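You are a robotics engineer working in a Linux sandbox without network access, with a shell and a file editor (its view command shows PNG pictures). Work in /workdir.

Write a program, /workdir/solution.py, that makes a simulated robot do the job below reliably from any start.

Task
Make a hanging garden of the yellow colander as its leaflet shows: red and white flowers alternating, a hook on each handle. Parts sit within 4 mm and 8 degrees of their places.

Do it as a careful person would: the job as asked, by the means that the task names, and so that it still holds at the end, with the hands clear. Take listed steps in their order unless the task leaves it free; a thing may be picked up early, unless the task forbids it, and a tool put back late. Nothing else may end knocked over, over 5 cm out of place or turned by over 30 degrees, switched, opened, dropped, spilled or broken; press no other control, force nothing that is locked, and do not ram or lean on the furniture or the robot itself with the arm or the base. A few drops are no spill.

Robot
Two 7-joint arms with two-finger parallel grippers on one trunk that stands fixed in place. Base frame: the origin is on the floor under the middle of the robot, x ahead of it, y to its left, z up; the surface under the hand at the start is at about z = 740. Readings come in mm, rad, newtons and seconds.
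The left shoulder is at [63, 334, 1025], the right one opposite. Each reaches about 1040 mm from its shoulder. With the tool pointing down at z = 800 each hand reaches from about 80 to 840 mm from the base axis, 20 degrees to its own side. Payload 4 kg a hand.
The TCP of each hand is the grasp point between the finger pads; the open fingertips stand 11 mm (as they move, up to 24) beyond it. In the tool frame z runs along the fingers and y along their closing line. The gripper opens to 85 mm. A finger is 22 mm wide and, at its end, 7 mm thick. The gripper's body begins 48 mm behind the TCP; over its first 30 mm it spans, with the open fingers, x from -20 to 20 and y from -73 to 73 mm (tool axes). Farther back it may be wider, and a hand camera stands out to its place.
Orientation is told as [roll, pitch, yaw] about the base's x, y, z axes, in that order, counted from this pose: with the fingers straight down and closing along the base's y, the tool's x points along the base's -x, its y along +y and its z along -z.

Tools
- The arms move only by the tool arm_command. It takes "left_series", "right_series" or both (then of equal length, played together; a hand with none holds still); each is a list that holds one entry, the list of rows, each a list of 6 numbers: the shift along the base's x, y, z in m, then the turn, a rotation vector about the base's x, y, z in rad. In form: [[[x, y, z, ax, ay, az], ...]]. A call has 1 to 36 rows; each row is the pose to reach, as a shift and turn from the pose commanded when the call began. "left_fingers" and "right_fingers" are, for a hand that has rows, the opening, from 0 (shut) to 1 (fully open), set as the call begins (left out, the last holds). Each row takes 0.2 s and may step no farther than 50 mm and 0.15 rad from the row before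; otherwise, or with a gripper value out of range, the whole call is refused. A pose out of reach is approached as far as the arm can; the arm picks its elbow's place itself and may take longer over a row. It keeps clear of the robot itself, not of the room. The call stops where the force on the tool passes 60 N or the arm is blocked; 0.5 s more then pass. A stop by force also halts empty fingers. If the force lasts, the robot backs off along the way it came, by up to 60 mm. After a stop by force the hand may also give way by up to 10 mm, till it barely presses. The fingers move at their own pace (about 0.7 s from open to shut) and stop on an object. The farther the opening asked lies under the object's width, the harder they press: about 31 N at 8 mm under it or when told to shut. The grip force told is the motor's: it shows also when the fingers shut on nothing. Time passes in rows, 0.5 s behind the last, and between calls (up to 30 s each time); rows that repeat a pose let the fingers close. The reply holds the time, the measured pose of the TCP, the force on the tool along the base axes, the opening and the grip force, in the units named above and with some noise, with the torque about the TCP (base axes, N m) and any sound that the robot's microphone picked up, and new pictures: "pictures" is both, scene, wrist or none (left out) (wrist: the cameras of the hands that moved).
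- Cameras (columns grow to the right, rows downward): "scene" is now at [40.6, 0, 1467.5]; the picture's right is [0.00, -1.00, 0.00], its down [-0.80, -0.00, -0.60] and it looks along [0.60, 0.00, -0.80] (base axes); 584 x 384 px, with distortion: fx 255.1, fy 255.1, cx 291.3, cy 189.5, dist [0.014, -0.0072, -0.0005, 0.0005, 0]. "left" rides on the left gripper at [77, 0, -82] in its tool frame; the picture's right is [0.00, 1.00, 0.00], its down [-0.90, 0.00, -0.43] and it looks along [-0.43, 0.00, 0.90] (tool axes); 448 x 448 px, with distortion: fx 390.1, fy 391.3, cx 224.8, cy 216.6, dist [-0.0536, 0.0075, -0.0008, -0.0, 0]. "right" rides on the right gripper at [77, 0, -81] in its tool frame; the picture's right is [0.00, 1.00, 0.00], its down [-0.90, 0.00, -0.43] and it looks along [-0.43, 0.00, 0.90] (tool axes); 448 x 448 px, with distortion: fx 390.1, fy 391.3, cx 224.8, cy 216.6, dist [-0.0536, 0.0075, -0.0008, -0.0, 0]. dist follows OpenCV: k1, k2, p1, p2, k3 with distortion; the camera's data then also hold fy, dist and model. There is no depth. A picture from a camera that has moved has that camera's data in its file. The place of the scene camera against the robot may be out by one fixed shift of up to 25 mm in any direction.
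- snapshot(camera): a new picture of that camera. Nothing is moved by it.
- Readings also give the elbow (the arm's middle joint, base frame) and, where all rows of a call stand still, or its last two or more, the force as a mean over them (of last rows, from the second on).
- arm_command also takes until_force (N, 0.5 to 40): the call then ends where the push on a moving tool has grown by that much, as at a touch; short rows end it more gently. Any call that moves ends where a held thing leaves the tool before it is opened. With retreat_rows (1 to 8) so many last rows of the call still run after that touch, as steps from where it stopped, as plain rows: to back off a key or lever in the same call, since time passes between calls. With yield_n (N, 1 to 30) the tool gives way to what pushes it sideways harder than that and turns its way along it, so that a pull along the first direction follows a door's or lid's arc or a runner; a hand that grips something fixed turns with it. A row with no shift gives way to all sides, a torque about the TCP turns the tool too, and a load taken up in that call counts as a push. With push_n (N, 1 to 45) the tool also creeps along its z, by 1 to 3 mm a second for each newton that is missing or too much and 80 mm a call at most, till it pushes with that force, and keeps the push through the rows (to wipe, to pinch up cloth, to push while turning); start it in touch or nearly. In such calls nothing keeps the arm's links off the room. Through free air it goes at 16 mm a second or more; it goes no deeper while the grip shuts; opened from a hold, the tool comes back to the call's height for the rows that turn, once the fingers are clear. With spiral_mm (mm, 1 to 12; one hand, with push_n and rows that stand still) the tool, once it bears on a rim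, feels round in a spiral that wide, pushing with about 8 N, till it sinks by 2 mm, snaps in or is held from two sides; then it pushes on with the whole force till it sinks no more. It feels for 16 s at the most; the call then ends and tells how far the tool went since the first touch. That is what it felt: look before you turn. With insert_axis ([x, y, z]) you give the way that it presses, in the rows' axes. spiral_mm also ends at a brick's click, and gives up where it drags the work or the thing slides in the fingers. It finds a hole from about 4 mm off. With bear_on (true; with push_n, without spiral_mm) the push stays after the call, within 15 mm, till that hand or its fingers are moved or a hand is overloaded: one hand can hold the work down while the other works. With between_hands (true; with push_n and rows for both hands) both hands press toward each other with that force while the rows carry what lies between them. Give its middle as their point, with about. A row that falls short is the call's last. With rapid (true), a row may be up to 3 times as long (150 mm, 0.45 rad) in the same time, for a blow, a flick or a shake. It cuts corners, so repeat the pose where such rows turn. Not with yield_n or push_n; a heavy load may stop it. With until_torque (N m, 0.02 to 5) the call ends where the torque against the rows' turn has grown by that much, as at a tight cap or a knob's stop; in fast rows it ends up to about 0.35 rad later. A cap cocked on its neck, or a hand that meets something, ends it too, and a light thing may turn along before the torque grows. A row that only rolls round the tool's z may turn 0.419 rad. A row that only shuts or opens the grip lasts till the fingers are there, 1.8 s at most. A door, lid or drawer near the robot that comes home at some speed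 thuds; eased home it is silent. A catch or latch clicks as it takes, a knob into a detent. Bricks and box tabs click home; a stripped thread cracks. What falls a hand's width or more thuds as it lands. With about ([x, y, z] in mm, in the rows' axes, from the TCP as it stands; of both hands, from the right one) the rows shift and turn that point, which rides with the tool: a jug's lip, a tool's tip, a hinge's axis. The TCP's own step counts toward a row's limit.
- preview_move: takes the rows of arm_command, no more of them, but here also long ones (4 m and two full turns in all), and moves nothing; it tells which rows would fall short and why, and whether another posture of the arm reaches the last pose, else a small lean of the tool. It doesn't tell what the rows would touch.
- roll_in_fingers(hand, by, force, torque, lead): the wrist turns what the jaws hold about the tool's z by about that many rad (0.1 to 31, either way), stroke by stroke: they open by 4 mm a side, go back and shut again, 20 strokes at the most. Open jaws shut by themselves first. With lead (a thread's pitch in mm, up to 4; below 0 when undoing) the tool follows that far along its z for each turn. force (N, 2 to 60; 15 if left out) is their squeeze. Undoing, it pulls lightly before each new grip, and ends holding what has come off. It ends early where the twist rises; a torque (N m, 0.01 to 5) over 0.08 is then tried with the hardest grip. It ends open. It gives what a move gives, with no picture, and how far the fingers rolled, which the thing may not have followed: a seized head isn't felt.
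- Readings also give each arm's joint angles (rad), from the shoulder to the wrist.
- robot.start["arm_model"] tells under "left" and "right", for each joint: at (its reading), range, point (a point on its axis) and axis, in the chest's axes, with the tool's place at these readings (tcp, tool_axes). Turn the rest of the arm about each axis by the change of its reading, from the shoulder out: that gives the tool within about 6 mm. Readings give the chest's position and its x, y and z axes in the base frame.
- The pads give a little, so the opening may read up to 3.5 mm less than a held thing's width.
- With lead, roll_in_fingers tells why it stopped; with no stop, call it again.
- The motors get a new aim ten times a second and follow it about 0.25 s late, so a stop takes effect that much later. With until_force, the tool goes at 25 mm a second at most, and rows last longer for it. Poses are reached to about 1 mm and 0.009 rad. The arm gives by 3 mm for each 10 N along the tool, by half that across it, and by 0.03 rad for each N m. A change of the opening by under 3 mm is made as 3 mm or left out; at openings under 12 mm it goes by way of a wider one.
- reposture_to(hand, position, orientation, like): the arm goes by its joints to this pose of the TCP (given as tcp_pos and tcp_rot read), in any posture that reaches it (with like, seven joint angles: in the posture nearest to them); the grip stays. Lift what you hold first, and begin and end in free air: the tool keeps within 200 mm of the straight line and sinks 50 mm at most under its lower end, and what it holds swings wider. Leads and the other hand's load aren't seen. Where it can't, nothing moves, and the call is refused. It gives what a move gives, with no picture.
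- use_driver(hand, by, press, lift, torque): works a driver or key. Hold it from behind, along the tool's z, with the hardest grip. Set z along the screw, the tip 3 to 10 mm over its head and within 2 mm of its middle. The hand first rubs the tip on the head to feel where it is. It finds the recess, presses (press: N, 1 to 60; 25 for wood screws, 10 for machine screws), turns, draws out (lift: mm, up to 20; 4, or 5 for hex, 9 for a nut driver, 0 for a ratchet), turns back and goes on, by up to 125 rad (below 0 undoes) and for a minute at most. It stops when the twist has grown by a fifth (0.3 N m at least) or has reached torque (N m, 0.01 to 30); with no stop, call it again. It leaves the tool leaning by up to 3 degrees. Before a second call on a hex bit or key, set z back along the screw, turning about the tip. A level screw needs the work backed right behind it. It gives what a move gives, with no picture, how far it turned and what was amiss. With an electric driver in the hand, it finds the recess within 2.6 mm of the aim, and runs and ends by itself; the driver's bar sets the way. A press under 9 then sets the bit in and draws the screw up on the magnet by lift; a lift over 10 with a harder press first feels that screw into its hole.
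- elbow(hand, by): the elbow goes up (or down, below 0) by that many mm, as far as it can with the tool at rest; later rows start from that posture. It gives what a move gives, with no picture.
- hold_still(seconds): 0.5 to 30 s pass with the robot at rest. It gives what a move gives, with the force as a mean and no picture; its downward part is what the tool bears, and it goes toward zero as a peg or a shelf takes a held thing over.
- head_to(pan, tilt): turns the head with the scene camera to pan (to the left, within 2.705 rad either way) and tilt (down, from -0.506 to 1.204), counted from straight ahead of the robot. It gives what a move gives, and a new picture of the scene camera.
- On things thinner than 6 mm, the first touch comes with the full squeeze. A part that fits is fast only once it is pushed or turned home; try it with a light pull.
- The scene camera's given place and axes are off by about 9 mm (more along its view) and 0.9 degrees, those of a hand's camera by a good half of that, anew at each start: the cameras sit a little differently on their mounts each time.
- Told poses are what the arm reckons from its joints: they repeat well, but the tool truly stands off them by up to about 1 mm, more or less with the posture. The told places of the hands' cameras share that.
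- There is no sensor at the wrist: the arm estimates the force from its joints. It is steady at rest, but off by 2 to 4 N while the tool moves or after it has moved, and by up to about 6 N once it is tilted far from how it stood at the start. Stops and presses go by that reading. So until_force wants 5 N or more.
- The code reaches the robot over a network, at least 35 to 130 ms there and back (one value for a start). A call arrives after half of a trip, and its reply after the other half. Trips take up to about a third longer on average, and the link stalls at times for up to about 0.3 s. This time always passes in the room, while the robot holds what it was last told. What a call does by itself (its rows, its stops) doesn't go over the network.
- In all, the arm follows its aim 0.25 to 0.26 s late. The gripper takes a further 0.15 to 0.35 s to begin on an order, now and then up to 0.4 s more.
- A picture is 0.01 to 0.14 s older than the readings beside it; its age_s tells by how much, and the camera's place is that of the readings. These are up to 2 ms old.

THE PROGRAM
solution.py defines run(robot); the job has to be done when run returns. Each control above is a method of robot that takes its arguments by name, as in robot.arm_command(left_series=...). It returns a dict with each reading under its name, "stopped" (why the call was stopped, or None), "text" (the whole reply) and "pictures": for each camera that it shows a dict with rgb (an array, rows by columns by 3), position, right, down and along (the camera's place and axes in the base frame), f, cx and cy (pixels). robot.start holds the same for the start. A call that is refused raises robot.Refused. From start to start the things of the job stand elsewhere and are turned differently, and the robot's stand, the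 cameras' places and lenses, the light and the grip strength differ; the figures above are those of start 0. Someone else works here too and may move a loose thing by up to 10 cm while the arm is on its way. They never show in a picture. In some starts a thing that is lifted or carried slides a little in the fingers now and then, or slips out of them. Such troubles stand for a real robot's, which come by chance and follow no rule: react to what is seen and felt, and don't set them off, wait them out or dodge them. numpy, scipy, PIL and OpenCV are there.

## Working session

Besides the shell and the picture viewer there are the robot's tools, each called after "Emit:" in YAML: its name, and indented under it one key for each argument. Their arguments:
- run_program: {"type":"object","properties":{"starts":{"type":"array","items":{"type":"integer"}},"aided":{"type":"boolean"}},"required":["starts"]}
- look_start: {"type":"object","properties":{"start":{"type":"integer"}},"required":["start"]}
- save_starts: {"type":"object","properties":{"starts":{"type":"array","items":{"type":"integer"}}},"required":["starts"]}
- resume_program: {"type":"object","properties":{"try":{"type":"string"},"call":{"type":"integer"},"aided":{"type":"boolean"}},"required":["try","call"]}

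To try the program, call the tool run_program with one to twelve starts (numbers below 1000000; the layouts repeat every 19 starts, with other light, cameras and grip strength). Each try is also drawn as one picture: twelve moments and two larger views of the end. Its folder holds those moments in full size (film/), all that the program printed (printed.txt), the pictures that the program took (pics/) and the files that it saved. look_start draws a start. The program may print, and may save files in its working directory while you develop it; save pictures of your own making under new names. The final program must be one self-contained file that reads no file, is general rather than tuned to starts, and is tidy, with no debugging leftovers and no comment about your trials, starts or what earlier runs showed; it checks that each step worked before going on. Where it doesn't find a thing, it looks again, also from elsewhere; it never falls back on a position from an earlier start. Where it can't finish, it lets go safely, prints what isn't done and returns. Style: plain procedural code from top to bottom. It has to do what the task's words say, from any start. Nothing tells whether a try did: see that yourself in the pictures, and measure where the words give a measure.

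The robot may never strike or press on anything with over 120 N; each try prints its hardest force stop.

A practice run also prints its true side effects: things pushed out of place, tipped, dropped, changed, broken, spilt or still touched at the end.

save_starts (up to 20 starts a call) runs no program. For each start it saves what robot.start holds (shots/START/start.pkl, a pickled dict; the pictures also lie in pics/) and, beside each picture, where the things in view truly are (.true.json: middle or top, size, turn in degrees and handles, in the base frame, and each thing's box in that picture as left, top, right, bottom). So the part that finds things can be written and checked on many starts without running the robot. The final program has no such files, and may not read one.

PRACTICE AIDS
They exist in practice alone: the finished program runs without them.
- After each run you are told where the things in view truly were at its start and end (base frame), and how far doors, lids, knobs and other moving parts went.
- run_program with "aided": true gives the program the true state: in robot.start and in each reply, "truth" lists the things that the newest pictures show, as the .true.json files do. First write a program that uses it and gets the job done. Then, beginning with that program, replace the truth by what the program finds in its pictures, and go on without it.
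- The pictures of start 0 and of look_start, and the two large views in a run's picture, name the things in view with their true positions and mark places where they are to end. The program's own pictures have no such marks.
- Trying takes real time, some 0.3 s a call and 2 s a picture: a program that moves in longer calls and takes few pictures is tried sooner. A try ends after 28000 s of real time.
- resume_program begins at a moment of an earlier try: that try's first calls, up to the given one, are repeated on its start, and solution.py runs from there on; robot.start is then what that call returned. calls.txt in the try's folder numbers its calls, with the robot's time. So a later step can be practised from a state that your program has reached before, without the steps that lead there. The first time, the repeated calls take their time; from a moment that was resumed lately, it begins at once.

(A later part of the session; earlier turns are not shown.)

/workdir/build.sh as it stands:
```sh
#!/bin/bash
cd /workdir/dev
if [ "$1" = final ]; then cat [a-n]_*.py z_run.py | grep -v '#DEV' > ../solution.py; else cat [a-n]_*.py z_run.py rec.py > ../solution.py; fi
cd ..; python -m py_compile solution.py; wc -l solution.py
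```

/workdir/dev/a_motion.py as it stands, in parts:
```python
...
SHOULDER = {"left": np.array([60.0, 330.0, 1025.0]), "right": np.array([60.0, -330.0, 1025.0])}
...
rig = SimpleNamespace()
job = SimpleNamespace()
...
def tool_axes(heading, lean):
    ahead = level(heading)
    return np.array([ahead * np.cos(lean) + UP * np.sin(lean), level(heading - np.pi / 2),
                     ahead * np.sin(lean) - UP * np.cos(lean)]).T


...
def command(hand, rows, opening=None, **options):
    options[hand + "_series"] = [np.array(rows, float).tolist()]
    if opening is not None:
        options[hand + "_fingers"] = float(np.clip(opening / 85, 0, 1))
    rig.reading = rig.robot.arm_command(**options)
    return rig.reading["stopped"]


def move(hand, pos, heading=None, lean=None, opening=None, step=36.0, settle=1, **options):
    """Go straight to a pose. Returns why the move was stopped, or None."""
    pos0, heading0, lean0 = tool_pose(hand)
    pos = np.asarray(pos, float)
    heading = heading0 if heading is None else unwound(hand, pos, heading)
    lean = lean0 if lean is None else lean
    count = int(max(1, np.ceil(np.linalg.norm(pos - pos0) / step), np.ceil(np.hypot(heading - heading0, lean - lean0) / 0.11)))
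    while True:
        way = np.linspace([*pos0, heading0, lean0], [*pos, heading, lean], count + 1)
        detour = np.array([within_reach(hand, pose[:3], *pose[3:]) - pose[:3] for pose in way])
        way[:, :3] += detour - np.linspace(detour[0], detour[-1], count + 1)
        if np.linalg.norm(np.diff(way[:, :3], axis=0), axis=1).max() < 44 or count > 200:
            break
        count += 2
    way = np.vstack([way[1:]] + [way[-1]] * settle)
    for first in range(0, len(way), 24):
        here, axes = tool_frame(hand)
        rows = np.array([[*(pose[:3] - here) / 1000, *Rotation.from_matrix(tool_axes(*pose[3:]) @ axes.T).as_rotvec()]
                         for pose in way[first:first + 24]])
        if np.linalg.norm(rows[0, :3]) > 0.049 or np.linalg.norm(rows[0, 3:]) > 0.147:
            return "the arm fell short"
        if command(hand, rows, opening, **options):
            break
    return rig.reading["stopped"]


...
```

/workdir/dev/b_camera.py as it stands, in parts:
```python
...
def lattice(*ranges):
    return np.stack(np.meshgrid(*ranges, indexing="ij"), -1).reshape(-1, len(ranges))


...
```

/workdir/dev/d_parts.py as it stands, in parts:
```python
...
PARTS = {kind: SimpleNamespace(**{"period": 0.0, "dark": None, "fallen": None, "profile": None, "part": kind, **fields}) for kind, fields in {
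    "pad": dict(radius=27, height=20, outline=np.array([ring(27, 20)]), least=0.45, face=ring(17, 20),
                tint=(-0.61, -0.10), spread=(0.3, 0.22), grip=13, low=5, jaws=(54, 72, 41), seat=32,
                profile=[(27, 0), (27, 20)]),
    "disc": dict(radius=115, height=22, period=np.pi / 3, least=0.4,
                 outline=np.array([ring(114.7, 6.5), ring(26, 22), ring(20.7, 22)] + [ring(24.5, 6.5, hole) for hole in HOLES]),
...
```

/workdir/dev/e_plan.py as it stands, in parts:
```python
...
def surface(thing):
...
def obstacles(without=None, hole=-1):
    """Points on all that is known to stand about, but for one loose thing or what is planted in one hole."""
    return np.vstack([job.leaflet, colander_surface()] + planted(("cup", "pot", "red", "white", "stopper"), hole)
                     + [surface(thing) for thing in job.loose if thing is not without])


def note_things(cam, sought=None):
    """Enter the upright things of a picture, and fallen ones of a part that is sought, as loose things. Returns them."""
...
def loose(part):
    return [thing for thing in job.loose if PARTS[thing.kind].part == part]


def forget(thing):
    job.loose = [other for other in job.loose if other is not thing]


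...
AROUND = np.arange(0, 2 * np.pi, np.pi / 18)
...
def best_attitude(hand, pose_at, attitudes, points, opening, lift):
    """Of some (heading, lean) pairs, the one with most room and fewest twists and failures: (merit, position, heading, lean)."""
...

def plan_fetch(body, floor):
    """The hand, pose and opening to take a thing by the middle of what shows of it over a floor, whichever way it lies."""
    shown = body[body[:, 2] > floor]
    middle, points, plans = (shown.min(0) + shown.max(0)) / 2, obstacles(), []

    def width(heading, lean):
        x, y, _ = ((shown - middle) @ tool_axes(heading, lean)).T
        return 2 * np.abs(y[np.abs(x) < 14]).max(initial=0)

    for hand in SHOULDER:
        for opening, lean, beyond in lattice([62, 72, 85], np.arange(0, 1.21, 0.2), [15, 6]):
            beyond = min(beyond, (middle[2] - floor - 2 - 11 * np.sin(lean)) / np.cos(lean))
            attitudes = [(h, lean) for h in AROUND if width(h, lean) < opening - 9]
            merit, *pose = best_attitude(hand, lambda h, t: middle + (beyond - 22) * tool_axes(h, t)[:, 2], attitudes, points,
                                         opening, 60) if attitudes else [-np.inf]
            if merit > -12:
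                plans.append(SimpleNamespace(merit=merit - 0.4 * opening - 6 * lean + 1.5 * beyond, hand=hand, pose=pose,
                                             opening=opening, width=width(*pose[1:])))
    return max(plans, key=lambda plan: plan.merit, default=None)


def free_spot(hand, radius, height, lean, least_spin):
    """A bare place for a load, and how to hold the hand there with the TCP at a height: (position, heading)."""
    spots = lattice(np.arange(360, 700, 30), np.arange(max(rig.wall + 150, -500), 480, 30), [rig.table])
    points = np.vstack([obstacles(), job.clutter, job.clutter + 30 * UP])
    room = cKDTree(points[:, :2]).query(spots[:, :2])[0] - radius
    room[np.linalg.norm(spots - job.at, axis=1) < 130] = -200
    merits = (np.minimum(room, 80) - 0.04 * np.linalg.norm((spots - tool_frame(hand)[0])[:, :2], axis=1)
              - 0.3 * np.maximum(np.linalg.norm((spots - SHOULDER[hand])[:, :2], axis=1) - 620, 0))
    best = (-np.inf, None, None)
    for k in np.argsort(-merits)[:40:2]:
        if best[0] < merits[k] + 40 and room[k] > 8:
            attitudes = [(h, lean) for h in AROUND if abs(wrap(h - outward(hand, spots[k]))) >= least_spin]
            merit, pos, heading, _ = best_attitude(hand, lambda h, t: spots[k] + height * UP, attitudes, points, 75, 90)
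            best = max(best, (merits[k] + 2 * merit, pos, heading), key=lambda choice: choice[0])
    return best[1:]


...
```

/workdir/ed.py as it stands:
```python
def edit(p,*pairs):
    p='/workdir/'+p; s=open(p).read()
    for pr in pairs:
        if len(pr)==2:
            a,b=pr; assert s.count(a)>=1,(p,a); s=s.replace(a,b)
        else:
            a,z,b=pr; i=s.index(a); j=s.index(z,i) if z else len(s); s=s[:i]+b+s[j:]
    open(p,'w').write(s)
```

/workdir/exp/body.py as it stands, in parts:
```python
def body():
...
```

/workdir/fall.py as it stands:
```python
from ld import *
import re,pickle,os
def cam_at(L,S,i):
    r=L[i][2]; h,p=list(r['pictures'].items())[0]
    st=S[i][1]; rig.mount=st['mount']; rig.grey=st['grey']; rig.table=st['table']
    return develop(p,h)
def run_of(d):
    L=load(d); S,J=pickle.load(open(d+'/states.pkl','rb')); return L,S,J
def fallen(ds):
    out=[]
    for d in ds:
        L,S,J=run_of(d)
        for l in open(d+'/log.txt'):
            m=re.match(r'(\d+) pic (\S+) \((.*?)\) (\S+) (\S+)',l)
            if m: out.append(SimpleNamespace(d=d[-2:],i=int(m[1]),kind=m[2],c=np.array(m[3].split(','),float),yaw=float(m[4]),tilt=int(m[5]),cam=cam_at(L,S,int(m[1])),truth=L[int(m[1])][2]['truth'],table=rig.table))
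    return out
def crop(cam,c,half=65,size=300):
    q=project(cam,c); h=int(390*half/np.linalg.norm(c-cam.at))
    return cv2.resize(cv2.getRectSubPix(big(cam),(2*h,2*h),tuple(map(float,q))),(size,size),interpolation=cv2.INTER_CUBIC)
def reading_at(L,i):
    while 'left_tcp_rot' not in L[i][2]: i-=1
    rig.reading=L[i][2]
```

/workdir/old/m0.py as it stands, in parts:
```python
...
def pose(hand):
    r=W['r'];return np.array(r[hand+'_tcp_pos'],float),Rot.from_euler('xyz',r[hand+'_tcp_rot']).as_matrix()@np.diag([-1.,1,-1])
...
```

```bash
cd /workdir; python - <<'E'
from ed import edit
edit('dev/a_motion.py',('''        if np.linalg.norm(rows[0, :3]) > 0.049 or np.linalg.norm(rows[0, 3:]) > 0.147:
            return "the arm fell short"
        if command(hand, rows, opening, **options):
''','''        catch_up = np.linspace(0, rows[0], int(max(np.linalg.norm(rows[0].reshape(2, 3), axis=1) / (0.048, 0.14))) + 2)[1:-1]
        if command(hand, np.vstack([catch_up, rows]), opening, **options):
'''))
edit('dev/e_plan.py',('def plan_fetch(body, floor):','def free_spot','''def plan_fetch(body, floor):
    """The hand, pose and opening to take a thing that lies anyhow on a floor, by its middle or else toward an end."""
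    shown, points, plans = body[body[:, 2] > floor], obstacles(), []
    lengthwise = np.linalg.svd(shown - shown.mean(0), full_matrices=False)[2][0]

    def width(heading, lean):
        x, y, _ = ((shown - spot) @ tool_axes(heading, lean)).T
        return 2 * np.abs(y[np.abs(x) < 14]).max(initial=0)

    for share in (0.0, 0.16, -0.16, 0.32, -0.32):
        spot = (shown.min(0) + shown.max(0)) / 2 + share * np.ptp(shown @ lengthwise) * lengthwise
        for hand in SHOULDER:
            for opening, lean, beyond in lattice([52, 62, 72, 85], np.arange(0, 1.41, 0.2), [15, 6]):
                beyond = min(beyond, (spot[2] - floor - 2 - 11 * np.sin(lean)) / np.cos(lean))
                attitudes = [(h, lean) for h in AROUND if width(h, lean) < opening - 9]
                merit, *pose = best_attitude(hand, lambda h, t: spot + (beyond - 22) * tool_axes(h, t)[:, 2], attitudes, points,
                                             opening, 60) if attitudes else [-np.inf]
                if merit > -12:
                    plans.append(SimpleNamespace(merit=merit - 0.5 * opening - 6 * lean + 1.5 * beyond - 50 * abs(share),
                                                 hand=hand, pose=pose, opening=opening, width=width(*pose[1:])))
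        if any(plan.merit > 0 for plan in plans):
            break
    return max(plans, key=lambda plan: plan.merit, default=None)


'''))
E
cat > tf.py <<'E'
from fall import *
import time
def at(d,i):
    L,S,J=run_of('runs/'+d); i=max(k for k in S if k<=i)
    vars(job).update(J); vars(job).update(S[i][0]); vars(rig).update(S[i][1]); reading_at(L,i); return L,S,i
def sh(p): return p and (round(p.merit),p.hand,(p.pose[0]-job.at).round(),np.round(p.pose[1:],2),p.opening,round(p.width))
if __name__=='__main__':
  for d,i,part in (('036_start2',705,'white'),('035_start7',1085,'red'),('035_start7',1085,'white'),('033_start36',363,'pot'),('033_start36',339,'pot')):
    L,S,i=at(d,i); note_things(cam_at(L,S,i),part)
    for t in [t for t in loose(part) if PARTS[t.kind].fallen]:
        forget(t); t0=time.time(); print(d,t.kind,(t.at-job.at).round(),round(t.yaw,2),sh(plan_fetch(surface(t),rig.table)),round(time.time()-t0,1))
E
python tf.py
```

```text
036_start2 lying white [95. 73.  0.] 2.12 None 2.4
035_start7 lying red [-193. -195.    0.] 4.13 (17, 'right', array([-196., -197.,   32.]), array([0.87, 0.  ]), np.float64(62.0), 53) 0.3
035_start7 lying white [ -77. -146.    0.] 5.77 (-26, 'right', array([ -85., -151.,   38.]), array([0.17, 0.6 ]), np.float64(85.0), 75) 3.3
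033_start36 lying pot [ 526. -319.    0.] 4.85 (-2, 'right', array([ 522., -307.,   34.]), array([0.52, 0.8 ]), np.float64(85.0), 69) 0.9
033_start36 lying pot [ 526. -319.    0.] 4.85 (-2, 'right', array([ 522., -307.,   34.]), array([0.52, 0.8 ]), np.float64(85.0), 69) 0.9
```

```bash
cd /workdir; grep -n "def handle_edges" -A14 dev/c_colander.py; python - <<'E'
from tf import *
L,S,i=at('036_start2',705)
ims=[]
for k in sorted(S)[-2:]:
    ims.append(big(cam_at(L,S,k)))
# a low view of the colander
L,S,i=at('036_start1',1475)
ks=[k for k in sorted(S) if k<=1475][-5:]
ims.append(big(cam_at(L,S,ks[0])))
cv2.imwrite('v/a.png',np.hstack(ims))
E
```

```text
118:def handle_edges():
119-    """Both edges of the bar and the legs of each handle, as seen from above."""
120-    curves = []
121-    for leg in ([(140.4, 24), (139, 29.5), (135.5, 34), (130, 38), (124, 40.3), (119, 41.7)],
122-                [(132.8, 23), (132, 25.5), (130.2, 28), (126.5, 31.3), (123, 33.3), (120, 34.7)]):
123-        bend = np.c_[lines(np.array(leg), 5).reshape(-1, 2)[:24], np.full(24, 126.0)]
124-        curves += [bend, bend * (1, -1, 1), lines(bend[:1] * [(1, 1, 1), (1, -1, 1)], 24)[0]]
125-    return np.vstack([curves, curves @ turn(np.pi).T])
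126-
127-
128-def measure_colander():
129-    """Calibrate both hands, and find the table's height and the colander with its handles."""
130-    first = calibrate("right")[0]
131-    place, yaw, cams = calibrate("left")
132-    rig.table = (first[2] + place[2]) / 2
```

View /workdir/v/a.png

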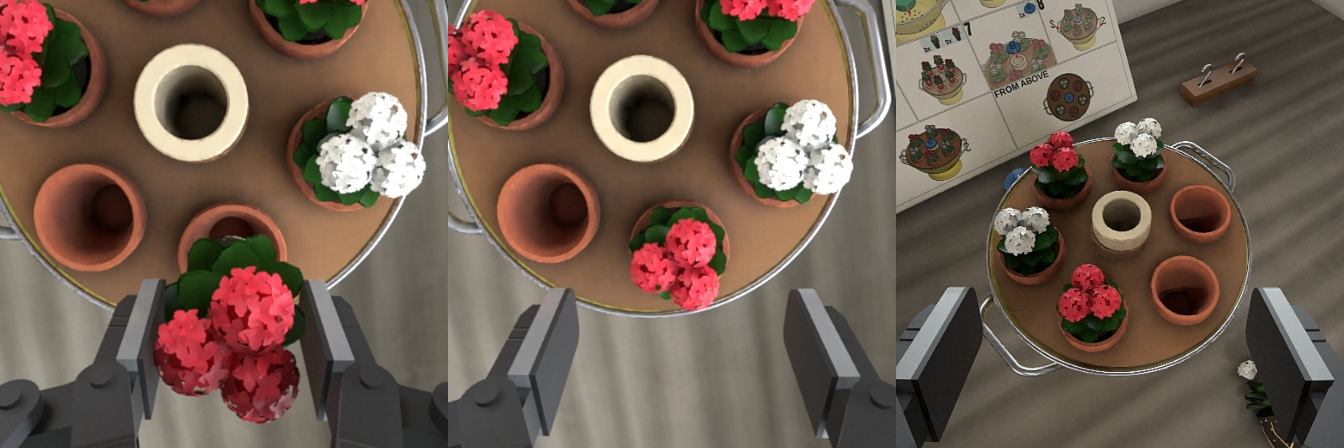

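```bash
cd /workdir; ./build.sh
```

```text
1833 solution.py
```

Emit:
run_program:
  starts: [49,50,51,52,53,55,56,57,58,59,60,61]

```text
start 49: the program ran to its end; ended at 1164 s after 714 calls; force stops 0; side effects: none; picture: runs/037_start49/film.png
truly, at the start (base frame, mm): yellow colander middle [473.0, 114.0, 805.0], turned 175.0 degrees; blue cup stopper middle [759.0, 601.0, 756.0], turned 86.0 degrees; cork pot disc middle [479.0, 402.0, 751.0], turned -12.0 degrees; clay watering cup middle [761.0, 430.0, 780.0], turned -130.0 degrees; round drain pad middle [689.0, 318.0, 750.0], turned 138.0 degrees; white flower plug middle [837.0, -352.0, 788.0], turned 145.0 degrees; red flower plug middle [480.0, -493.0, 788.0], turned -23.0 degrees; little clay pot middle [428.0, -321.0, 767.0], turned 98.0 degrees; white flower plug middle [723.0, -293.0, 788.0], turned 68.0 degrees; little clay pot middle [544.0, -97.0, 767.0], turned -66.0 degrees; red flower plug middle [588.0, -449.0, 788.0], turned -2.0 degrees; little clay pot middle [375.0, -73.0, 767.0], turned -28.0 degrees; large steel hook middle [696.0, -123.0, 770.0], turned -82.0 degrees; little clay pot middle [566.0, -354.0, 767.0], turned 106.0 degrees; red flower plug middle [533.0, -255.0, 788.0], turned -66.0 degrees; little clay pot middle [811.0, -246.0, 767.0], turned -128.0 degrees
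truly, at the end (base frame, mm): yellow colander middle [473.0, 114.0, 805.0], turned 175.0 degrees; blue cup stopper middle [475.0, 114.0, 911.0], turned 36.0 degrees; cork pot disc middle [473.0, 114.0, 875.0], turned -65.0 degrees; clay watering cup middle [474.0, 113.0, 864.0], turned -171.0 degrees; white flower plug middle [544.0, 145.0, 882.0], turned -145.0 degrees; red flower plug middle [538.0, 68.0, 882.0], turned 118.0 degrees; little clay pot middle [410.0, 158.0, 857.0], turned 77.0 degrees; white flower plug middle [411.0, 158.0, 882.0], turned 49.0 degrees; little clay pot middle [543.0, 145.0, 857.0], turned -16.0 degrees; red flower plug middle [404.0, 80.0, 882.0], turned 39.0 degrees; little clay pot middle [481.0, 190.0, 857.0], turned 93.0 degrees; large steel hook middle [337.0, 125.0, 846.0], turned 176.0 degrees; little clay pot middle [404.0, 80.0, 857.0], turned 165.0 degrees; red flower plug middle [481.0, 190.0, 882.0], turned 55.0 degrees; little clay pot middle [466.0, 35.0, 857.0], turned -58.0 degrees; little clay pot middle [537.0, 68.0, 857.0], turned 145.0 degrees
The hanging garden is finished.

start 50: the program ran to its end; ended at 1079 s after 671 calls; force stops 0; side effects: none; picture: runs/037_start50/film.png
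truly, at the start (base frame, mm): yellow colander middle [544.0, -34.0, 805.0], turned -90.0 degrees; blue cup stopper middle [754.0, 173.0, 756.0], turned 9.0 degrees; cork pot disc middle [432.0, 281.0, 751.0], turned 174.0 degrees; clay watering cup middle [735.0, 409.0, 780.0], turned 178.0 degrees; round drain pad middle [753.0, 290.0, 750.0], turned -14.0 degrees; white flower plug middle [889.0, -385.0, 788.0], turned 39.0 degrees; red flower plug middle [393.0, -401.0, 788.0], turned -24.0 degrees; little clay pot middle [370.0, -549.0, 767.0], turned -58.0 degrees; white flower plug middle [482.0, -505.0, 788.0], turned 152.0 degrees; little clay pot middle [668.0, -483.0, 767.0], turned 143.0 degrees; red flower plug middle [718.0, -186.0, 788.0], turned 77.0 degrees; little clay pot middle [455.0, -294.0, 767.0], turned -134.0 degrees; large steel hook middle [759.0, -409.0, 770.0], turned -92.0 degrees; little clay pot middle [651.0, -302.0, 767.0], turned -91.0 degrees; red flower plug middle [680.0, -619.0, 788.0], turned 52.0 degrees; little clay pot middle [486.0, -613.0, 767.0], turned 175.0 degrees
truly, at the end (base frame, mm): yellow colander middle [544.0, -34.0, 805.0], turned -90.0 degrees; blue cup stopper middle [545.0, -34.0, 911.0], turned 1.0 degrees; cork pot disc middle [543.0, -33.0, 875.0], turned 150.0 degrees; clay watering cup middle [544.0, -33.0, 864.0], turned 133.0 degrees; white flower plug middle [466.0, -34.0, 882.0], turned 37.0 degrees; red flower plug middle [507.0, -100.0, 882.0], turned 15.0 degrees; little clay pot middle [504.0, 32.0, 857.0], turned -63.0 degrees; white flower plug middle [583.0, 35.0, 882.0], turned -169.0 degrees; little clay pot middle [621.0, -32.0, 857.0], turned 130.0 degrees; red flower plug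 middle [622.0, -32.0, 882.0], turned 28.0 degrees; little clay pot middle [583.0, -100.0, 857.0], turned -34.0 degrees; large steel hook middle [544.0, -169.0, 845.0], turned -89.0 degrees; little clay pot middle [583.0, 34.0, 857.0], turned -31.0 degrees; red flower plug middle [505.0, 32.0, 882.0], turned 42.0 degrees; little clay pot middle [467.0, -33.0, 857.0], turned -126.0 degrees; little clay pot middle [506.0, -100.0, 857.0], turned -44.0 degrees
The hanging garden is finished.

start 51: the program ran to its end; ended at 1134 s after 715 calls; force stops 0; side effects: none; picture: runs/037_start51/film.png
truly, at the start (base frame, mm): yellow colander middle [588.0, -21.0, 805.0], turned -77.0 degrees; blue cup stopper middle [842.0, 270.0, 756.0], turned -118.0 degrees; cork pot disc middle [557.0, 298.0, 751.0], turned 89.0 degrees; clay watering cup middle [743.0, 300.0, 780.0], turned -100.0 degrees; round drain pad middle [784.0, 441.0, 750.0], turned -36.0 degrees; white flower plug middle [783.0, -515.0, 788.0], turned -173.0 degrees; red flower plug middle [847.0, -341.0, 788.0], turned 18.0 degrees; little clay pot middle [522.0, -541.0, 767.0], turned 171.0 degrees; white flower plug middle [416.0, -454.0, 788.0], turned 146.0 degrees; little clay pot middle [560.0, -292.0, 767.0], turned -91.0 degrees; red flower plug middle [521.0, -411.0, 788.0], turned -25.0 degrees; little clay pot middle [395.0, -338.0, 767.0], turned -99.0 degrees; large steel hook middle [762.0, -318.0, 770.0], turned -90.0 degrees; little clay pot middle [703.0, -234.0, 767.0], turned 174.0 degrees; red flower plug middle [630.0, -372.0, 788.0], turned -88.0 degrees; little clay pot middle [601.0, -527.0, 767.0], turned -90.0 degrees
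truly, at the end (base frame, mm): yellow colander middle [588.0, -20.0, 805.0], turned -76.0 degrees; blue cup stopper middle [590.0, -17.0, 911.0], turned -158.0 degrees; cork pot disc middle [589.0, -20.0, 875.0], turned 104.0 degrees; clay watering cup middle [589.0, -18.0, 864.0], turned -160.0 degrees; white flower plug middle [643.0, -74.0, 882.0], turned -84.0 degrees; red flower plug middle [537.0, 37.0, 882.0], turned -13.0 degrees; little clay pot middle [537.0, 36.0, 857.0], turned 161.0 degrees; white flower plug middle [612.0, 56.0, 882.0], turned -84.0 degrees; little clay pot middle [643.0, -74.0, 857.0], turned -151.0 degrees; red flower plug middle [665.0, -1.0, 882.0], turned 45.0 degrees; little clay pot middle [568.0, -92.0, 857.0], turned -39.0 degrees; little clay pot middle [611.0, 55.0, 857.0], turned -106.0 degrees; red flower plug middle [569.0, -93.0, 882.0], turned -27.0 degrees; little clay pot middle [665.0, -1.0, 857.0], turned -50.0 degrees; little clay pot middle [515.0, -37.0, 857.0], turned -8.0 degrees; white flower plug middle [515.0, -37.0, 882.0], turned -66.0 degrees
The hanging garden is finished.

start 52: the program ran to its end; ended at 1338 s after 802 calls; force stops 0; side effects: none; picture: runs/037_start52/film.png
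truly, at the start (base frame, mm): yellow colander middle [547.0, 20.0, 805.0], turned 157.0 degrees; blue cup stopper middle [746.0, 312.0, 756.0], turned 39.0 degrees; cork pot disc middle [450.0, 348.0, 751.0], turned 105.0 degrees; clay watering cup middle [717.0, 398.0, 780.0], turned 44.0 degrees; round drain pad middle [920.0, 374.0, 750.0], turned -57.0 degrees; white flower plug middle [585.0, -509.0, 788.0], turned -178.0 degrees; red flower plug middle [502.0, -313.0, 788.0], turned -80.0 degrees; little clay pot middle [397.0, -322.0, 767.0], turned 147.0 degrees; white flower plug middle [636.0, -297.0, 788.0], turned -141.0 degrees; little clay pot middle [830.0, -477.0, 767.0], turned -12.0 degrees; red flower plug middle [924.0, -330.0, 788.0], turned -39.0 degrees; little clay pot middle [493.0, -197.0, 767.0], turned -102.0 degrees; large steel hook middle [768.0, -281.0, 770.0], turned -96.0 degrees; little clay pot middle [684.0, -214.0, 767.0], turned -88.0 degrees; red flower plug middle [494.0, -462.0, 788.0], turned 28.0 degrees; little clay pot middle [383.0, -428.0, 767.0], turned -97.0 degrees
truly, at the end (base frame, mm): yellow colander middle [544.0, 22.0, 805.0], turned 157.0 degrees; blue cup stopper middle [546.0, 23.0, 911.0], turned 10.0 degrees; cork pot disc middle [545.0, 22.0, 875.0], turned 96.0 degrees; clay watering cup middle [545.0, 22.0, 864.0], turned 5.0 degrees; white flower plug middle [624.0, 32.0, 882.0], turned -109.0 degrees; red flower plug middle [577.0, 93.0, 882.0], turned 31.0 degrees; little clay pot middle [591.0, -40.0, 857.0], turned -103.0 degrees; white flower plug middle [515.0, -49.0, 882.0], turned -90.0 degrees; little clay pot middle [623.0, 31.0, 857.0], turned 9.0 degrees; red flower plug middle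 [469.0, 13.0, 882.0], turned -10.0 degrees; little clay pot middle [577.0, 92.0, 857.0], turned -31.0 degrees; large steel hook middle [419.0, 77.0, 845.0], turned 157.0 degrees; little clay pot middle [515.0, -48.0, 857.0], turned -58.0 degrees; red flower plug middle [592.0, -39.0, 882.0], turned 156.0 degrees; little clay pot middle [500.0, 84.0, 857.0], turned -116.0 degrees; little clay pot middle [469.0, 14.0, 857.0], turned -127.0 degrees
The hanging garden is finished.

start 53: the program ran to its end; ended at 1270 s after 779 calls; force stops 0; side effects: none; picture: runs/037_start53/film.png
truly, at the start (base frame, mm): yellow colander middle [528.0, -10.0, 805.0], turned -178.0 degrees; blue cup stopper middle [647.0, 284.0, 756.0], turned -152.0 degrees; cork pot disc middle [432.0, 315.0, 751.0], turned 65.0 degrees; clay watering cup middle [740.0, 301.0, 780.0], turned -18.0 degrees; round drain pad middle [771.0, 441.0, 750.0], turned 166.0 degrees; white flower plug middle [849.0, -383.0, 788.0], turned -64.0 degrees; red flower plug middle [391.0, -256.0, 788.0], turned -177.0 degrees; little clay pot middle [546.0, -338.0, 767.0], turned -111.0 degrees; white flower plug middle [306.0, -242.0, 788.0], turned -157.0 degrees; little clay pot middle [552.0, -192.0, 767.0], turned -67.0 degrees; red flower plug middle [601.0, -520.0, 788.0], turned -28.0 degrees; little clay pot middle [631.0, -384.0, 767.0], turned -1.0 degrees; large steel hook middle [783.0, -319.0, 770.0], turned -93.0 degrees; little clay pot middle [542.0, -422.0, 767.0], turned 86.0 degrees; red flower plug middle [650.0, -248.0, 788.0], turned -145.0 degrees; little clay pot middle [313.0, -440.0, 767.0], turned -116.0 degrees
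truly, at the end (base frame, mm): yellow colander middle [528.0, -10.0, 805.0], turned -178.0 degrees; blue cup stopper middle [529.0, -11.0, 911.0], turned 168.0 degrees; cork pot disc middle [528.0, -10.0, 875.0], turned 2.0 degrees; clay watering cup middle [528.0, -10.0, 864.0], turned -58.0 degrees; white flower plug middle [526.0, 65.0, 882.0], turned -105.0 degrees; red flower plug middle [531.0, -88.0, 882.0], turned -77.0 degrees; little clay pot middle [459.0, 24.0, 857.0], turned -113.0 degrees; white flower plug middle [463.0, -52.0, 882.0], turned -56.0 degrees; little clay pot middle [463.0, -52.0, 857.0], turned -157.0 degrees; red flower plug middle [594.0, 32.0, 882.0], turned 19.0 degrees; little clay pot middle [525.0, 65.0, 857.0], turned 118.0 degrees; large steel hook middle [392.0, -16.0, 845.0], turned 2.0 degrees; little clay pot middle [596.0, -47.0, 857.0], turned 87.0 degrees; red flower plug middle [460.0, 25.0, 882.0], turned -136.0 degrees; little clay pot middle [530.0, -87.0, 857.0], turned -16.0 degrees; little clay pot middle [593.0, 31.0, 857.0], turned 2.0 degrees
The hanging garden is finished.

start 55: the program ran to its end; ended at 1062 s after 657 calls; force stops 0; side effects: none; picture: runs/037_start55/film.png
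truly, at the start (base frame, mm): yellow colander middle [439.0, -29.0, 805.0], turned 178.0 degrees; blue cup stopper middle [697.0, 15.0, 756.0], turned -13.0 degrees; cork pot disc middle [514.0, 320.0, 751.0], turned 124.0 degrees; clay watering cup middle [815.0, 321.0, 780.0], turned 21.0 degrees; round drain pad middle [824.0, 414.0, 750.0], turned 39.0 degrees; white flower plug middle [833.0, -498.0, 788.0], turned 7.0 degrees; red flower plug middle [403.0, -467.0, 788.0], turned -116.0 degrees; little clay pot middle [551.0, -230.0, 767.0], turned -66.0 degrees; white flower plug middle [479.0, -538.0, 788.0], turned 170.0 degrees; little clay pot middle [561.0, -421.0, 767.0], turned -22.0 degrees; red flower plug middle [646.0, -445.0, 788.0], turned -155.0 degrees; little clay pot middle [451.0, -223.0, 767.0], turned -2.0 degrees; large steel hook middle [763.0, -307.0, 770.0], turned -101.0 degrees; little clay pot middle [888.0, -334.0, 767.0], turned -33.0 degrees; red flower plug middle [432.0, -363.0, 788.0], turned -68.0 degrees; little clay pot middle [644.0, -84.0, 767.0], turned -71.0 degrees
truly, at the end (base frame, mm): yellow colander middle [439.0, -29.0, 805.0], turned 178.0 degrees; blue cup stopper middle [440.0, -28.0, 911.0], turned -3.0 degrees; cork pot disc middle [440.0, -30.0, 875.0], turned 57.0 degrees; clay watering cup middle [440.0, -29.0, 864.0], turned -20.0 degrees; white flower plug middle [508.0, 6.0, 882.0], turned 85.0 degrees; red flower plug middle [506.0, -71.0, 882.0], turned 32.0 degrees; little clay pot middle [443.0, 48.0, 857.0], turned 34.0 degrees; white flower plug middle [374.0, 12.0, 882.0], turned 178.0 degrees; little clay pot middle [508.0, 6.0, 857.0], turned 18.0 degrees; red flower plug middle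 [444.0, 47.0, 882.0], turned -14.0 degrees; little clay pot middle [374.0, 12.0, 857.0], turned -60.0 degrees; little clay pot middle [436.0, -107.0, 857.0], turned 16.0 degrees; red flower plug middle [372.0, -66.0, 882.0], turned -27.0 degrees; little clay pot middle [371.0, -65.0, 857.0], turned -132.0 degrees; little clay pot middle [505.0, -71.0, 857.0], turned 117.0 degrees; white flower plug middle [437.0, -107.0, 882.0], turned 37.0 degrees
The hanging garden is finished.

start 56: the program ran to its end; ended at 1056 s after 655 calls; force stops 0; side effects: none; picture: runs/037_start56/film.png
truly, at the start (base frame, mm): yellow colander middle [625.0, -26.0, 805.0], turned -174.0 degrees; blue cup stopper middle [733.0, 375.0, 756.0], turned 166.0 degrees; cork pot disc middle [487.0, 265.0, 751.0], turned 77.0 degrees; clay watering cup middle [749.0, 156.0, 780.0], turned -90.0 degrees; round drain pad middle [821.0, 301.0, 750.0], turned 97.0 degrees; white flower plug middle [702.0, -532.0, 788.0], turned -118.0 degrees; red flower plug middle [856.0, -491.0, 788.0], turned 120.0 degrees; little clay pot middle [435.0, -353.0, 767.0], turned -30.0 degrees; white flower plug middle [359.0, -445.0, 788.0], turned 12.0 degrees; little clay pot middle [630.0, -306.0, 767.0], turned -84.0 degrees; red flower plug middle [591.0, -542.0, 788.0], turned 141.0 degrees; little clay pot middle [639.0, -445.0, 767.0], turned -173.0 degrees; large steel hook middle [744.0, -274.0, 770.0], turned -85.0 degrees; little clay pot middle [658.0, -212.0, 767.0], turned -96.0 degrees; red flower plug middle [859.0, -392.0, 788.0], turned 117.0 degrees; little clay pot middle [408.0, -236.0, 767.0], turned 44.0 degrees
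truly, at the end (base frame, mm): yellow colander middle [629.0, -26.0, 805.0], turned -174.0 degrees; blue cup stopper middle [629.0, -26.0, 911.0], turned 135.0 degrees; cork pot disc middle [630.0, -25.0, 875.0], turned 66.0 degrees; clay watering cup middle [630.0, -25.0, 864.0], turned -101.0 degrees; white flower plug middle [622.0, 51.0, 882.0], turned -129.0 degrees; red flower plug middle [560.0, 6.0, 882.0], turned 121.0 degrees; little clay pot middle [621.0, 51.0, 857.0], turned 79.0 degrees; white flower plug middle [569.0, -70.0, 882.0], turned 121.0 degrees; little clay pot middle [692.0, 20.0, 857.0], turned -55.0 degrees; red flower plug middle [693.0, 20.0, 882.0], turned 152.0 degrees; little clay pot middle [559.0, 5.0, 857.0], turned 170.0 degrees; large steel hook middle [493.0, -40.0, 846.0], turned -173.0 degrees; little clay pot middle [568.0, -71.0, 857.0], turned -86.0 degrees; red flower plug middle [639.0, -101.0, 882.0], turned -144.0 degrees; little clay pot middle [638.0, -102.0, 857.0], turned 104.0 degrees; little clay pot middle [699.0, -56.0, 857.0], turned 124.0 degrees
The hanging garden is finished.

start 57: the program ran to its end; ended at 1081 s after 667 calls; force stops 0; side effects: none; picture: runs/037_start57/film.png
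truly, at the start (base frame, mm): yellow colander middle [560.0, 19.0, 805.0], turned -88.0 degrees; blue cup stopper middle [830.0, 306.0, 756.0], turned 171.0 degrees; cork pot disc middle [450.0, 331.0, 751.0], turned 163.0 degrees; clay watering cup middle [900.0, 300.0, 780.0], turned 84.0 degrees; round drain pad middle [749.0, 377.0, 750.0], turned -85.0 degrees; white flower plug middle [687.0, -425.0, 788.0], turned -122.0 degrees; red flower plug middle [356.0, -322.0, 788.0], turned -10.0 degrees; little clay pot middle [471.0, -536.0, 767.0], turned -153.0 degrees; white flower plug middle [493.0, -325.0, 788.0], turned -171.0 degrees; little clay pot middle [586.0, -457.0, 767.0], turned 167.0 degrees; red flower plug middle [524.0, -229.0, 788.0], turned -61.0 degrees; little clay pot middle [601.0, -273.0, 767.0], turned -90.0 degrees; large steel hook middle [748.0, -278.0, 770.0], turned -72.0 degrees; little clay pot middle [628.0, -188.0, 767.0], turned 120.0 degrees; red flower plug middle [747.0, -12.0, 788.0], turned 85.0 degrees; little clay pot middle [574.0, -369.0, 767.0], turned 85.0 degrees
truly, at the end (base frame, mm): yellow colander middle [560.0, 19.0, 805.0], turned -88.0 degrees; blue cup stopper middle [561.0, 19.0, 911.0], turned 140.0 degrees; cork pot disc middle [559.0, 18.0, 875.0], turned 152.0 degrees; clay watering cup middle [560.0, 18.0, 864.0], turned 53.0 degrees; white flower plug middle [601.0, -48.0, 882.0], turned 21.0 degrees; red flower plug middle [519.0, 83.0, 882.0], turned -118.0 degrees; little clay pot middle [597.0, 87.0, 857.0], turned -64.0 degrees; white flower plug middle [597.0, 86.0, 882.0], turned -150.0 degrees; little clay pot middle [518.0, 84.0, 857.0], turned 156.0 degrees; red flower plug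 middle [638.0, 19.0, 882.0], turned -113.0 degrees; little clay pot middle [524.0, -51.0, 857.0], turned -20.0 degrees; large steel hook middle [565.0, -117.0, 845.0], turned -89.0 degrees; little clay pot middle [483.0, 16.0, 857.0], turned 80.0 degrees; red flower plug middle [523.0, -51.0, 882.0], turned 55.0 degrees; little clay pot middle [600.0, -48.0, 857.0], turned -166.0 degrees; little clay pot middle [638.0, 20.0, 857.0], turned 62.0 degrees
The hanging garden is finished.

start 58: the program ran to its end; ended at 1337 s after 816 calls; force stops 0; side effects: none; picture: runs/037_start58/film.png
truly, at the start (base frame, mm): yellow colander middle [546.0, 30.0, 805.0], turned -81.0 degrees; cork pot disc middle [528.0, 359.0, 751.0], turned 104.0 degrees; clay watering cup middle [800.0, 347.0, 780.0], turned 60.0 degrees; round drain pad middle [890.0, 322.0, 750.0], turned -141.0 degrees; white flower plug middle [855.0, -310.0, 788.0], turned -58.0 degrees; red flower plug middle [431.0, -418.0, 788.0], turned -167.0 degrees; little clay pot middle [524.0, -198.0, 767.0], turned -85.0 degrees; white flower plug middle [450.0, -294.0, 788.0], turned -71.0 degrees; little clay pot middle [665.0, -516.0, 767.0], turned -43.0 degrees; red flower plug middle [576.0, -558.0, 788.0], turned -39.0 degrees; little clay pot middle [532.0, -311.0, 767.0], turned -78.0 degrees; large steel hook middle [756.0, -294.0, 770.0], turned -92.0 degrees; little clay pot middle [716.0, -184.0, 767.0], turned 51.0 degrees; red flower plug middle [628.0, -204.0, 788.0], turned 127.0 degrees; little clay pot middle [644.0, -293.0, 767.0], turned -97.0 degrees; little clay pot middle [403.0, -202.0, 767.0], turned 1.0 degrees
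truly, at the end (base frame, mm): yellow colander middle [546.0, 30.0, 805.0], turned -81.0 degrees; blue cup stopper middle [547.0, 30.0, 911.0], turned -55.0 degrees; cork pot disc middle [547.0, 30.0, 875.0], turned 99.0 degrees; clay watering cup middle [546.0, 29.0, 864.0], turned 30.0 degrees; white flower plug middle [470.0, 18.0, 882.0], turned 155.0 degrees; red flower plug middle [519.0, -41.0, 882.0], turned -80.0 degrees; little clay pot middle [573.0, 103.0, 857.0], turned -16.0 degrees; white flower plug middle [594.0, -29.0, 882.0], turned 0.0 degrees; little clay pot middle [594.0, -30.0, 857.0], turned 77.0 degrees; red flower plug middle [497.0, 89.0, 882.0], turned -46.0 degrees; little clay pot middle [518.0, -42.0, 857.0], turned 1.0 degrees; large steel hook middle [566.0, -105.0, 845.0], turned -82.0 degrees; little clay pot middle [622.0, 42.0, 857.0], turned 49.0 degrees; red flower plug middle [623.0, 43.0, 882.0], turned 166.0 degrees; little clay pot middle [470.0, 17.0, 857.0], turned -117.0 degrees; little clay pot middle [497.0, 89.0, 857.0], turned -39.0 degrees
The hanging garden is finished.

start 59: the program ran to its end; ended at 1389 s after 837 calls; force stops 0; side effects: none; picture: runs/037_start59/film.png
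truly, at the start (base frame, mm): yellow colander middle [566.0, 83.0, 805.0], turned 4.0 degrees; blue cup stopper middle [671.0, 316.0, 756.0], turned -89.0 degrees; cork pot disc middle [499.0, 370.0, 751.0], turned 2.0 degrees; clay watering cup middle [888.0, 319.0, 780.0], turned -108.0 degrees; round drain pad middle [827.0, 526.0, 750.0], turned -179.0 degrees; white flower plug middle [654.0, -339.0, 788.0], turned 137.0 degrees; red flower plug middle [548.0, -366.0, 788.0], turned -162.0 degrees; little clay pot middle [600.0, -166.0, 767.0], turned -17.0 degrees; white flower plug middle [353.0, -61.0, 788.0], turned -79.0 degrees; little clay pot middle [345.0, -216.0, 767.0], turned -48.0 degrees; red flower plug middle [820.0, -426.0, 788.0], turned -103.0 degrees; little clay pot middle [451.0, -268.0, 767.0], turned -153.0 degrees; large steel hook middle [731.0, -251.0, 770.0], turned -81.0 degrees; little clay pot middle [699.0, -151.0, 767.0], turned -114.0 degrees; red flower plug middle [594.0, -257.0, 788.0], turned 113.0 degrees; little clay pot middle [847.0, -266.0, 767.0], turned 129.0 degrees
truly, at the end (base frame, mm): yellow colander middle [509.0, 141.0, 805.0], turned -13.0 degrees; blue cup stopper middle [510.0, 142.0, 911.0], turned -109.0 degrees; cork pot disc middle [510.0, 142.0, 875.0], turned -69.0 degrees; clay watering cup middle [511.0, 141.0, 864.0], turned -77.0 degrees; white flower plug middle [522.0, 218.0, 882.0], turned 155.0 degrees; red flower plug middle [497.0, 66.0, 882.0], turned -94.0 degrees; little clay pot middle [450.0, 190.0, 857.0], turned -106.0 degrees; white flower plug middle [439.0, 114.0, 882.0], turned -99.0 degrees; little clay pot middle [497.0, 65.0, 857.0], turned 62.0 degrees; red flower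 plug middle [451.0, 190.0, 882.0], turned -122.0 degrees; little clay pot middle [582.0, 169.0, 857.0], turned -143.0 degrees; large steel hook middle [375.0, 169.0, 845.0], turned 171.0 degrees; little clay pot middle [438.0, 114.0, 857.0], turned -138.0 degrees; red flower plug middle [583.0, 170.0, 882.0], turned 165.0 degrees; little clay pot middle [521.0, 218.0, 857.0], turned -132.0 degrees; little clay pot middle [569.0, 93.0, 857.0], turned 83.0 degrees
The hanging garden is finished.

start 60: the program ran to its end; ended at 1144 s after 700 calls; force stops 0; side effects: none; picture: runs/037_start60/film.png
truly, at the start (base frame, mm): yellow colander middle [584.0, 60.0, 805.0], turned -90.0 degrees; blue cup stopper middle [747.0, 543.0, 756.0], turned 10.0 degrees; cork pot disc middle [495.0, 392.0, 751.0], turned -92.0 degrees; clay watering cup middle [753.0, 194.0, 780.0], turned -154.0 degrees; round drain pad middle [758.0, 391.0, 750.0], turned 127.0 degrees; white flower plug middle [412.0, -71.0, 788.0], turned -26.0 degrees; red flower plug middle [836.0, -376.0, 788.0], turned -171.0 degrees; little clay pot middle [565.0, -260.0, 767.0], turned -111.0 degrees; white flower plug middle [524.0, -347.0, 788.0], turned -3.0 degrees; little clay pot middle [891.0, -234.0, 767.0], turned 70.0 degrees; red flower plug middle [681.0, -148.0, 788.0], turned 117.0 degrees; little clay pot middle [327.0, 18.0, 767.0], turned 76.0 degrees; large steel hook middle [766.0, -207.0, 770.0], turned -98.0 degrees; little clay pot middle [646.0, -473.0, 767.0], turned -149.0 degrees; red flower plug middle [794.0, -479.0, 788.0], turned 99.0 degrees; little clay pot middle [679.0, -223.0, 767.0], turned -89.0 degrees
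truly, at the end (base frame, mm): yellow colander middle [584.0, 60.0, 805.0], turned -90.0 degrees; blue cup stopper middle [584.0, 60.0, 911.0], turned -40.0 degrees; cork pot disc middle [585.0, 61.0, 875.0], turned -150.0 degrees; clay watering cup middle [585.0, 61.0, 864.0], turned 176.0 degrees; white flower plug middle [508.0, 60.0, 882.0], turned -49.0 degrees; red flower plug middle [546.0, 126.0, 882.0], turned 152.0 degrees; little clay pot middle [624.0, -6.0, 857.0], turned -31.0 degrees; white flower plug middle [624.0, 128.0, 882.0], turned 17.0 degrees; little clay pot middle [547.0, -6.0, 857.0], turned 91.0 degrees; red flower plug middle [547.0, -7.0, 882.0], turned 146.0 degrees; little clay pot middle [624.0, 129.0, 857.0], turned -174.0 degrees; large steel hook middle [585.0, -75.0, 845.0], turned -90.0 degrees; little clay pot middle [546.0, 127.0, 857.0], turned -179.0 degrees; red flower plug middle [662.0, 61.0, 882.0], turned 167.0 degrees; little clay pot middle [509.0, 60.0, 857.0], turned -149.0 degrees; little clay pot middle [662.0, 61.0, 857.0], turned -105.0 degrees
The hanging garden is finished.

start 61: the program ran to its end; ended at 1805 s after 939 calls; force stops 0; side effects: none; picture: runs/037_start61/film.png
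truly, at the start (base frame, mm): yellow colander middle [503.0, 137.0, 805.0], turned -179.0 degrees; blue cup stopper middle [867.0, 507.0, 756.0], turned 99.0 degrees; cork pot disc middle [482.0, 464.0, 751.0], turned 138.0 degrees; clay watering cup middle [895.0, 424.0, 780.0], turned 180.0 degrees; round drain pad middle [737.0, 363.0, 750.0], turned -17.0 degrees; white flower plug middle [725.0, -354.0, 788.0], turned -50.0 degrees; red flower plug middle [557.0, -187.0, 788.0], turned -177.0 degrees; little clay pot middle [433.0, -306.0, 767.0], turned -142.0 degrees; white flower plug middle [537.0, -299.0, 788.0], turned -84.0 degrees; little clay pot middle [526.0, -416.0, 767.0], turned -167.0 degrees; red flower plug middle [676.0, -83.0, 788.0], turned -119.0 degrees; little clay pot middle [644.0, -219.0, 767.0], turned -94.0 degrees; large steel hook middle [758.0, -135.0, 770.0], turned -95.0 degrees; little clay pot middle [716.0, 44.0, 767.0], turned 17.0 degrees; red flower plug middle [872.0, -149.0, 788.0], turned 175.0 degrees; little clay pot middle [620.0, -320.0, 767.0], turned 151.0 degrees
truly, at the end (base frame, mm): yellow colander middle [503.0, 138.0, 805.0], turned -179.0 degrees; blue cup stopper middle [502.0, 138.0, 911.0], turned 90.0 degrees; cork pot disc middle [503.0, 138.0, 875.0], turned 121.0 degrees; clay watering cup middle [503.0, 138.0, 864.0], turned -170.0 degrees; white flower plug middle [502.0, 215.0, 882.0], turned -20.0 degrees; red flower plug middle [436.0, 175.0, 882.0], turned 154.0 degrees; little clay pot middle [504.0, 60.0, 857.0], turned -62.0 degrees; white flower plug middle [438.0, 98.0, 882.0], turned -114.0 degrees; little clay pot middle [438.0, 99.0, 857.0], turned -114.0 degrees; red flower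 plug middle [570.0, 178.0, 882.0], turned -109.0 degrees; little clay pot middle [571.0, 100.0, 857.0], turned -146.0 degrees; large steel hook middle [366.0, 135.0, 845.0], turned -180.0 degrees; little clay pot middle [569.0, 178.0, 857.0], turned 88.0 degrees; red flower plug middle [504.0, 61.0, 882.0], turned -125.0 degrees; little clay pot middle [435.0, 175.0, 857.0], turned 131.0 degrees; little clay pot middle [501.0, 215.0, 857.0], turned -138.0 degrees
The hanging garden is finished.
```

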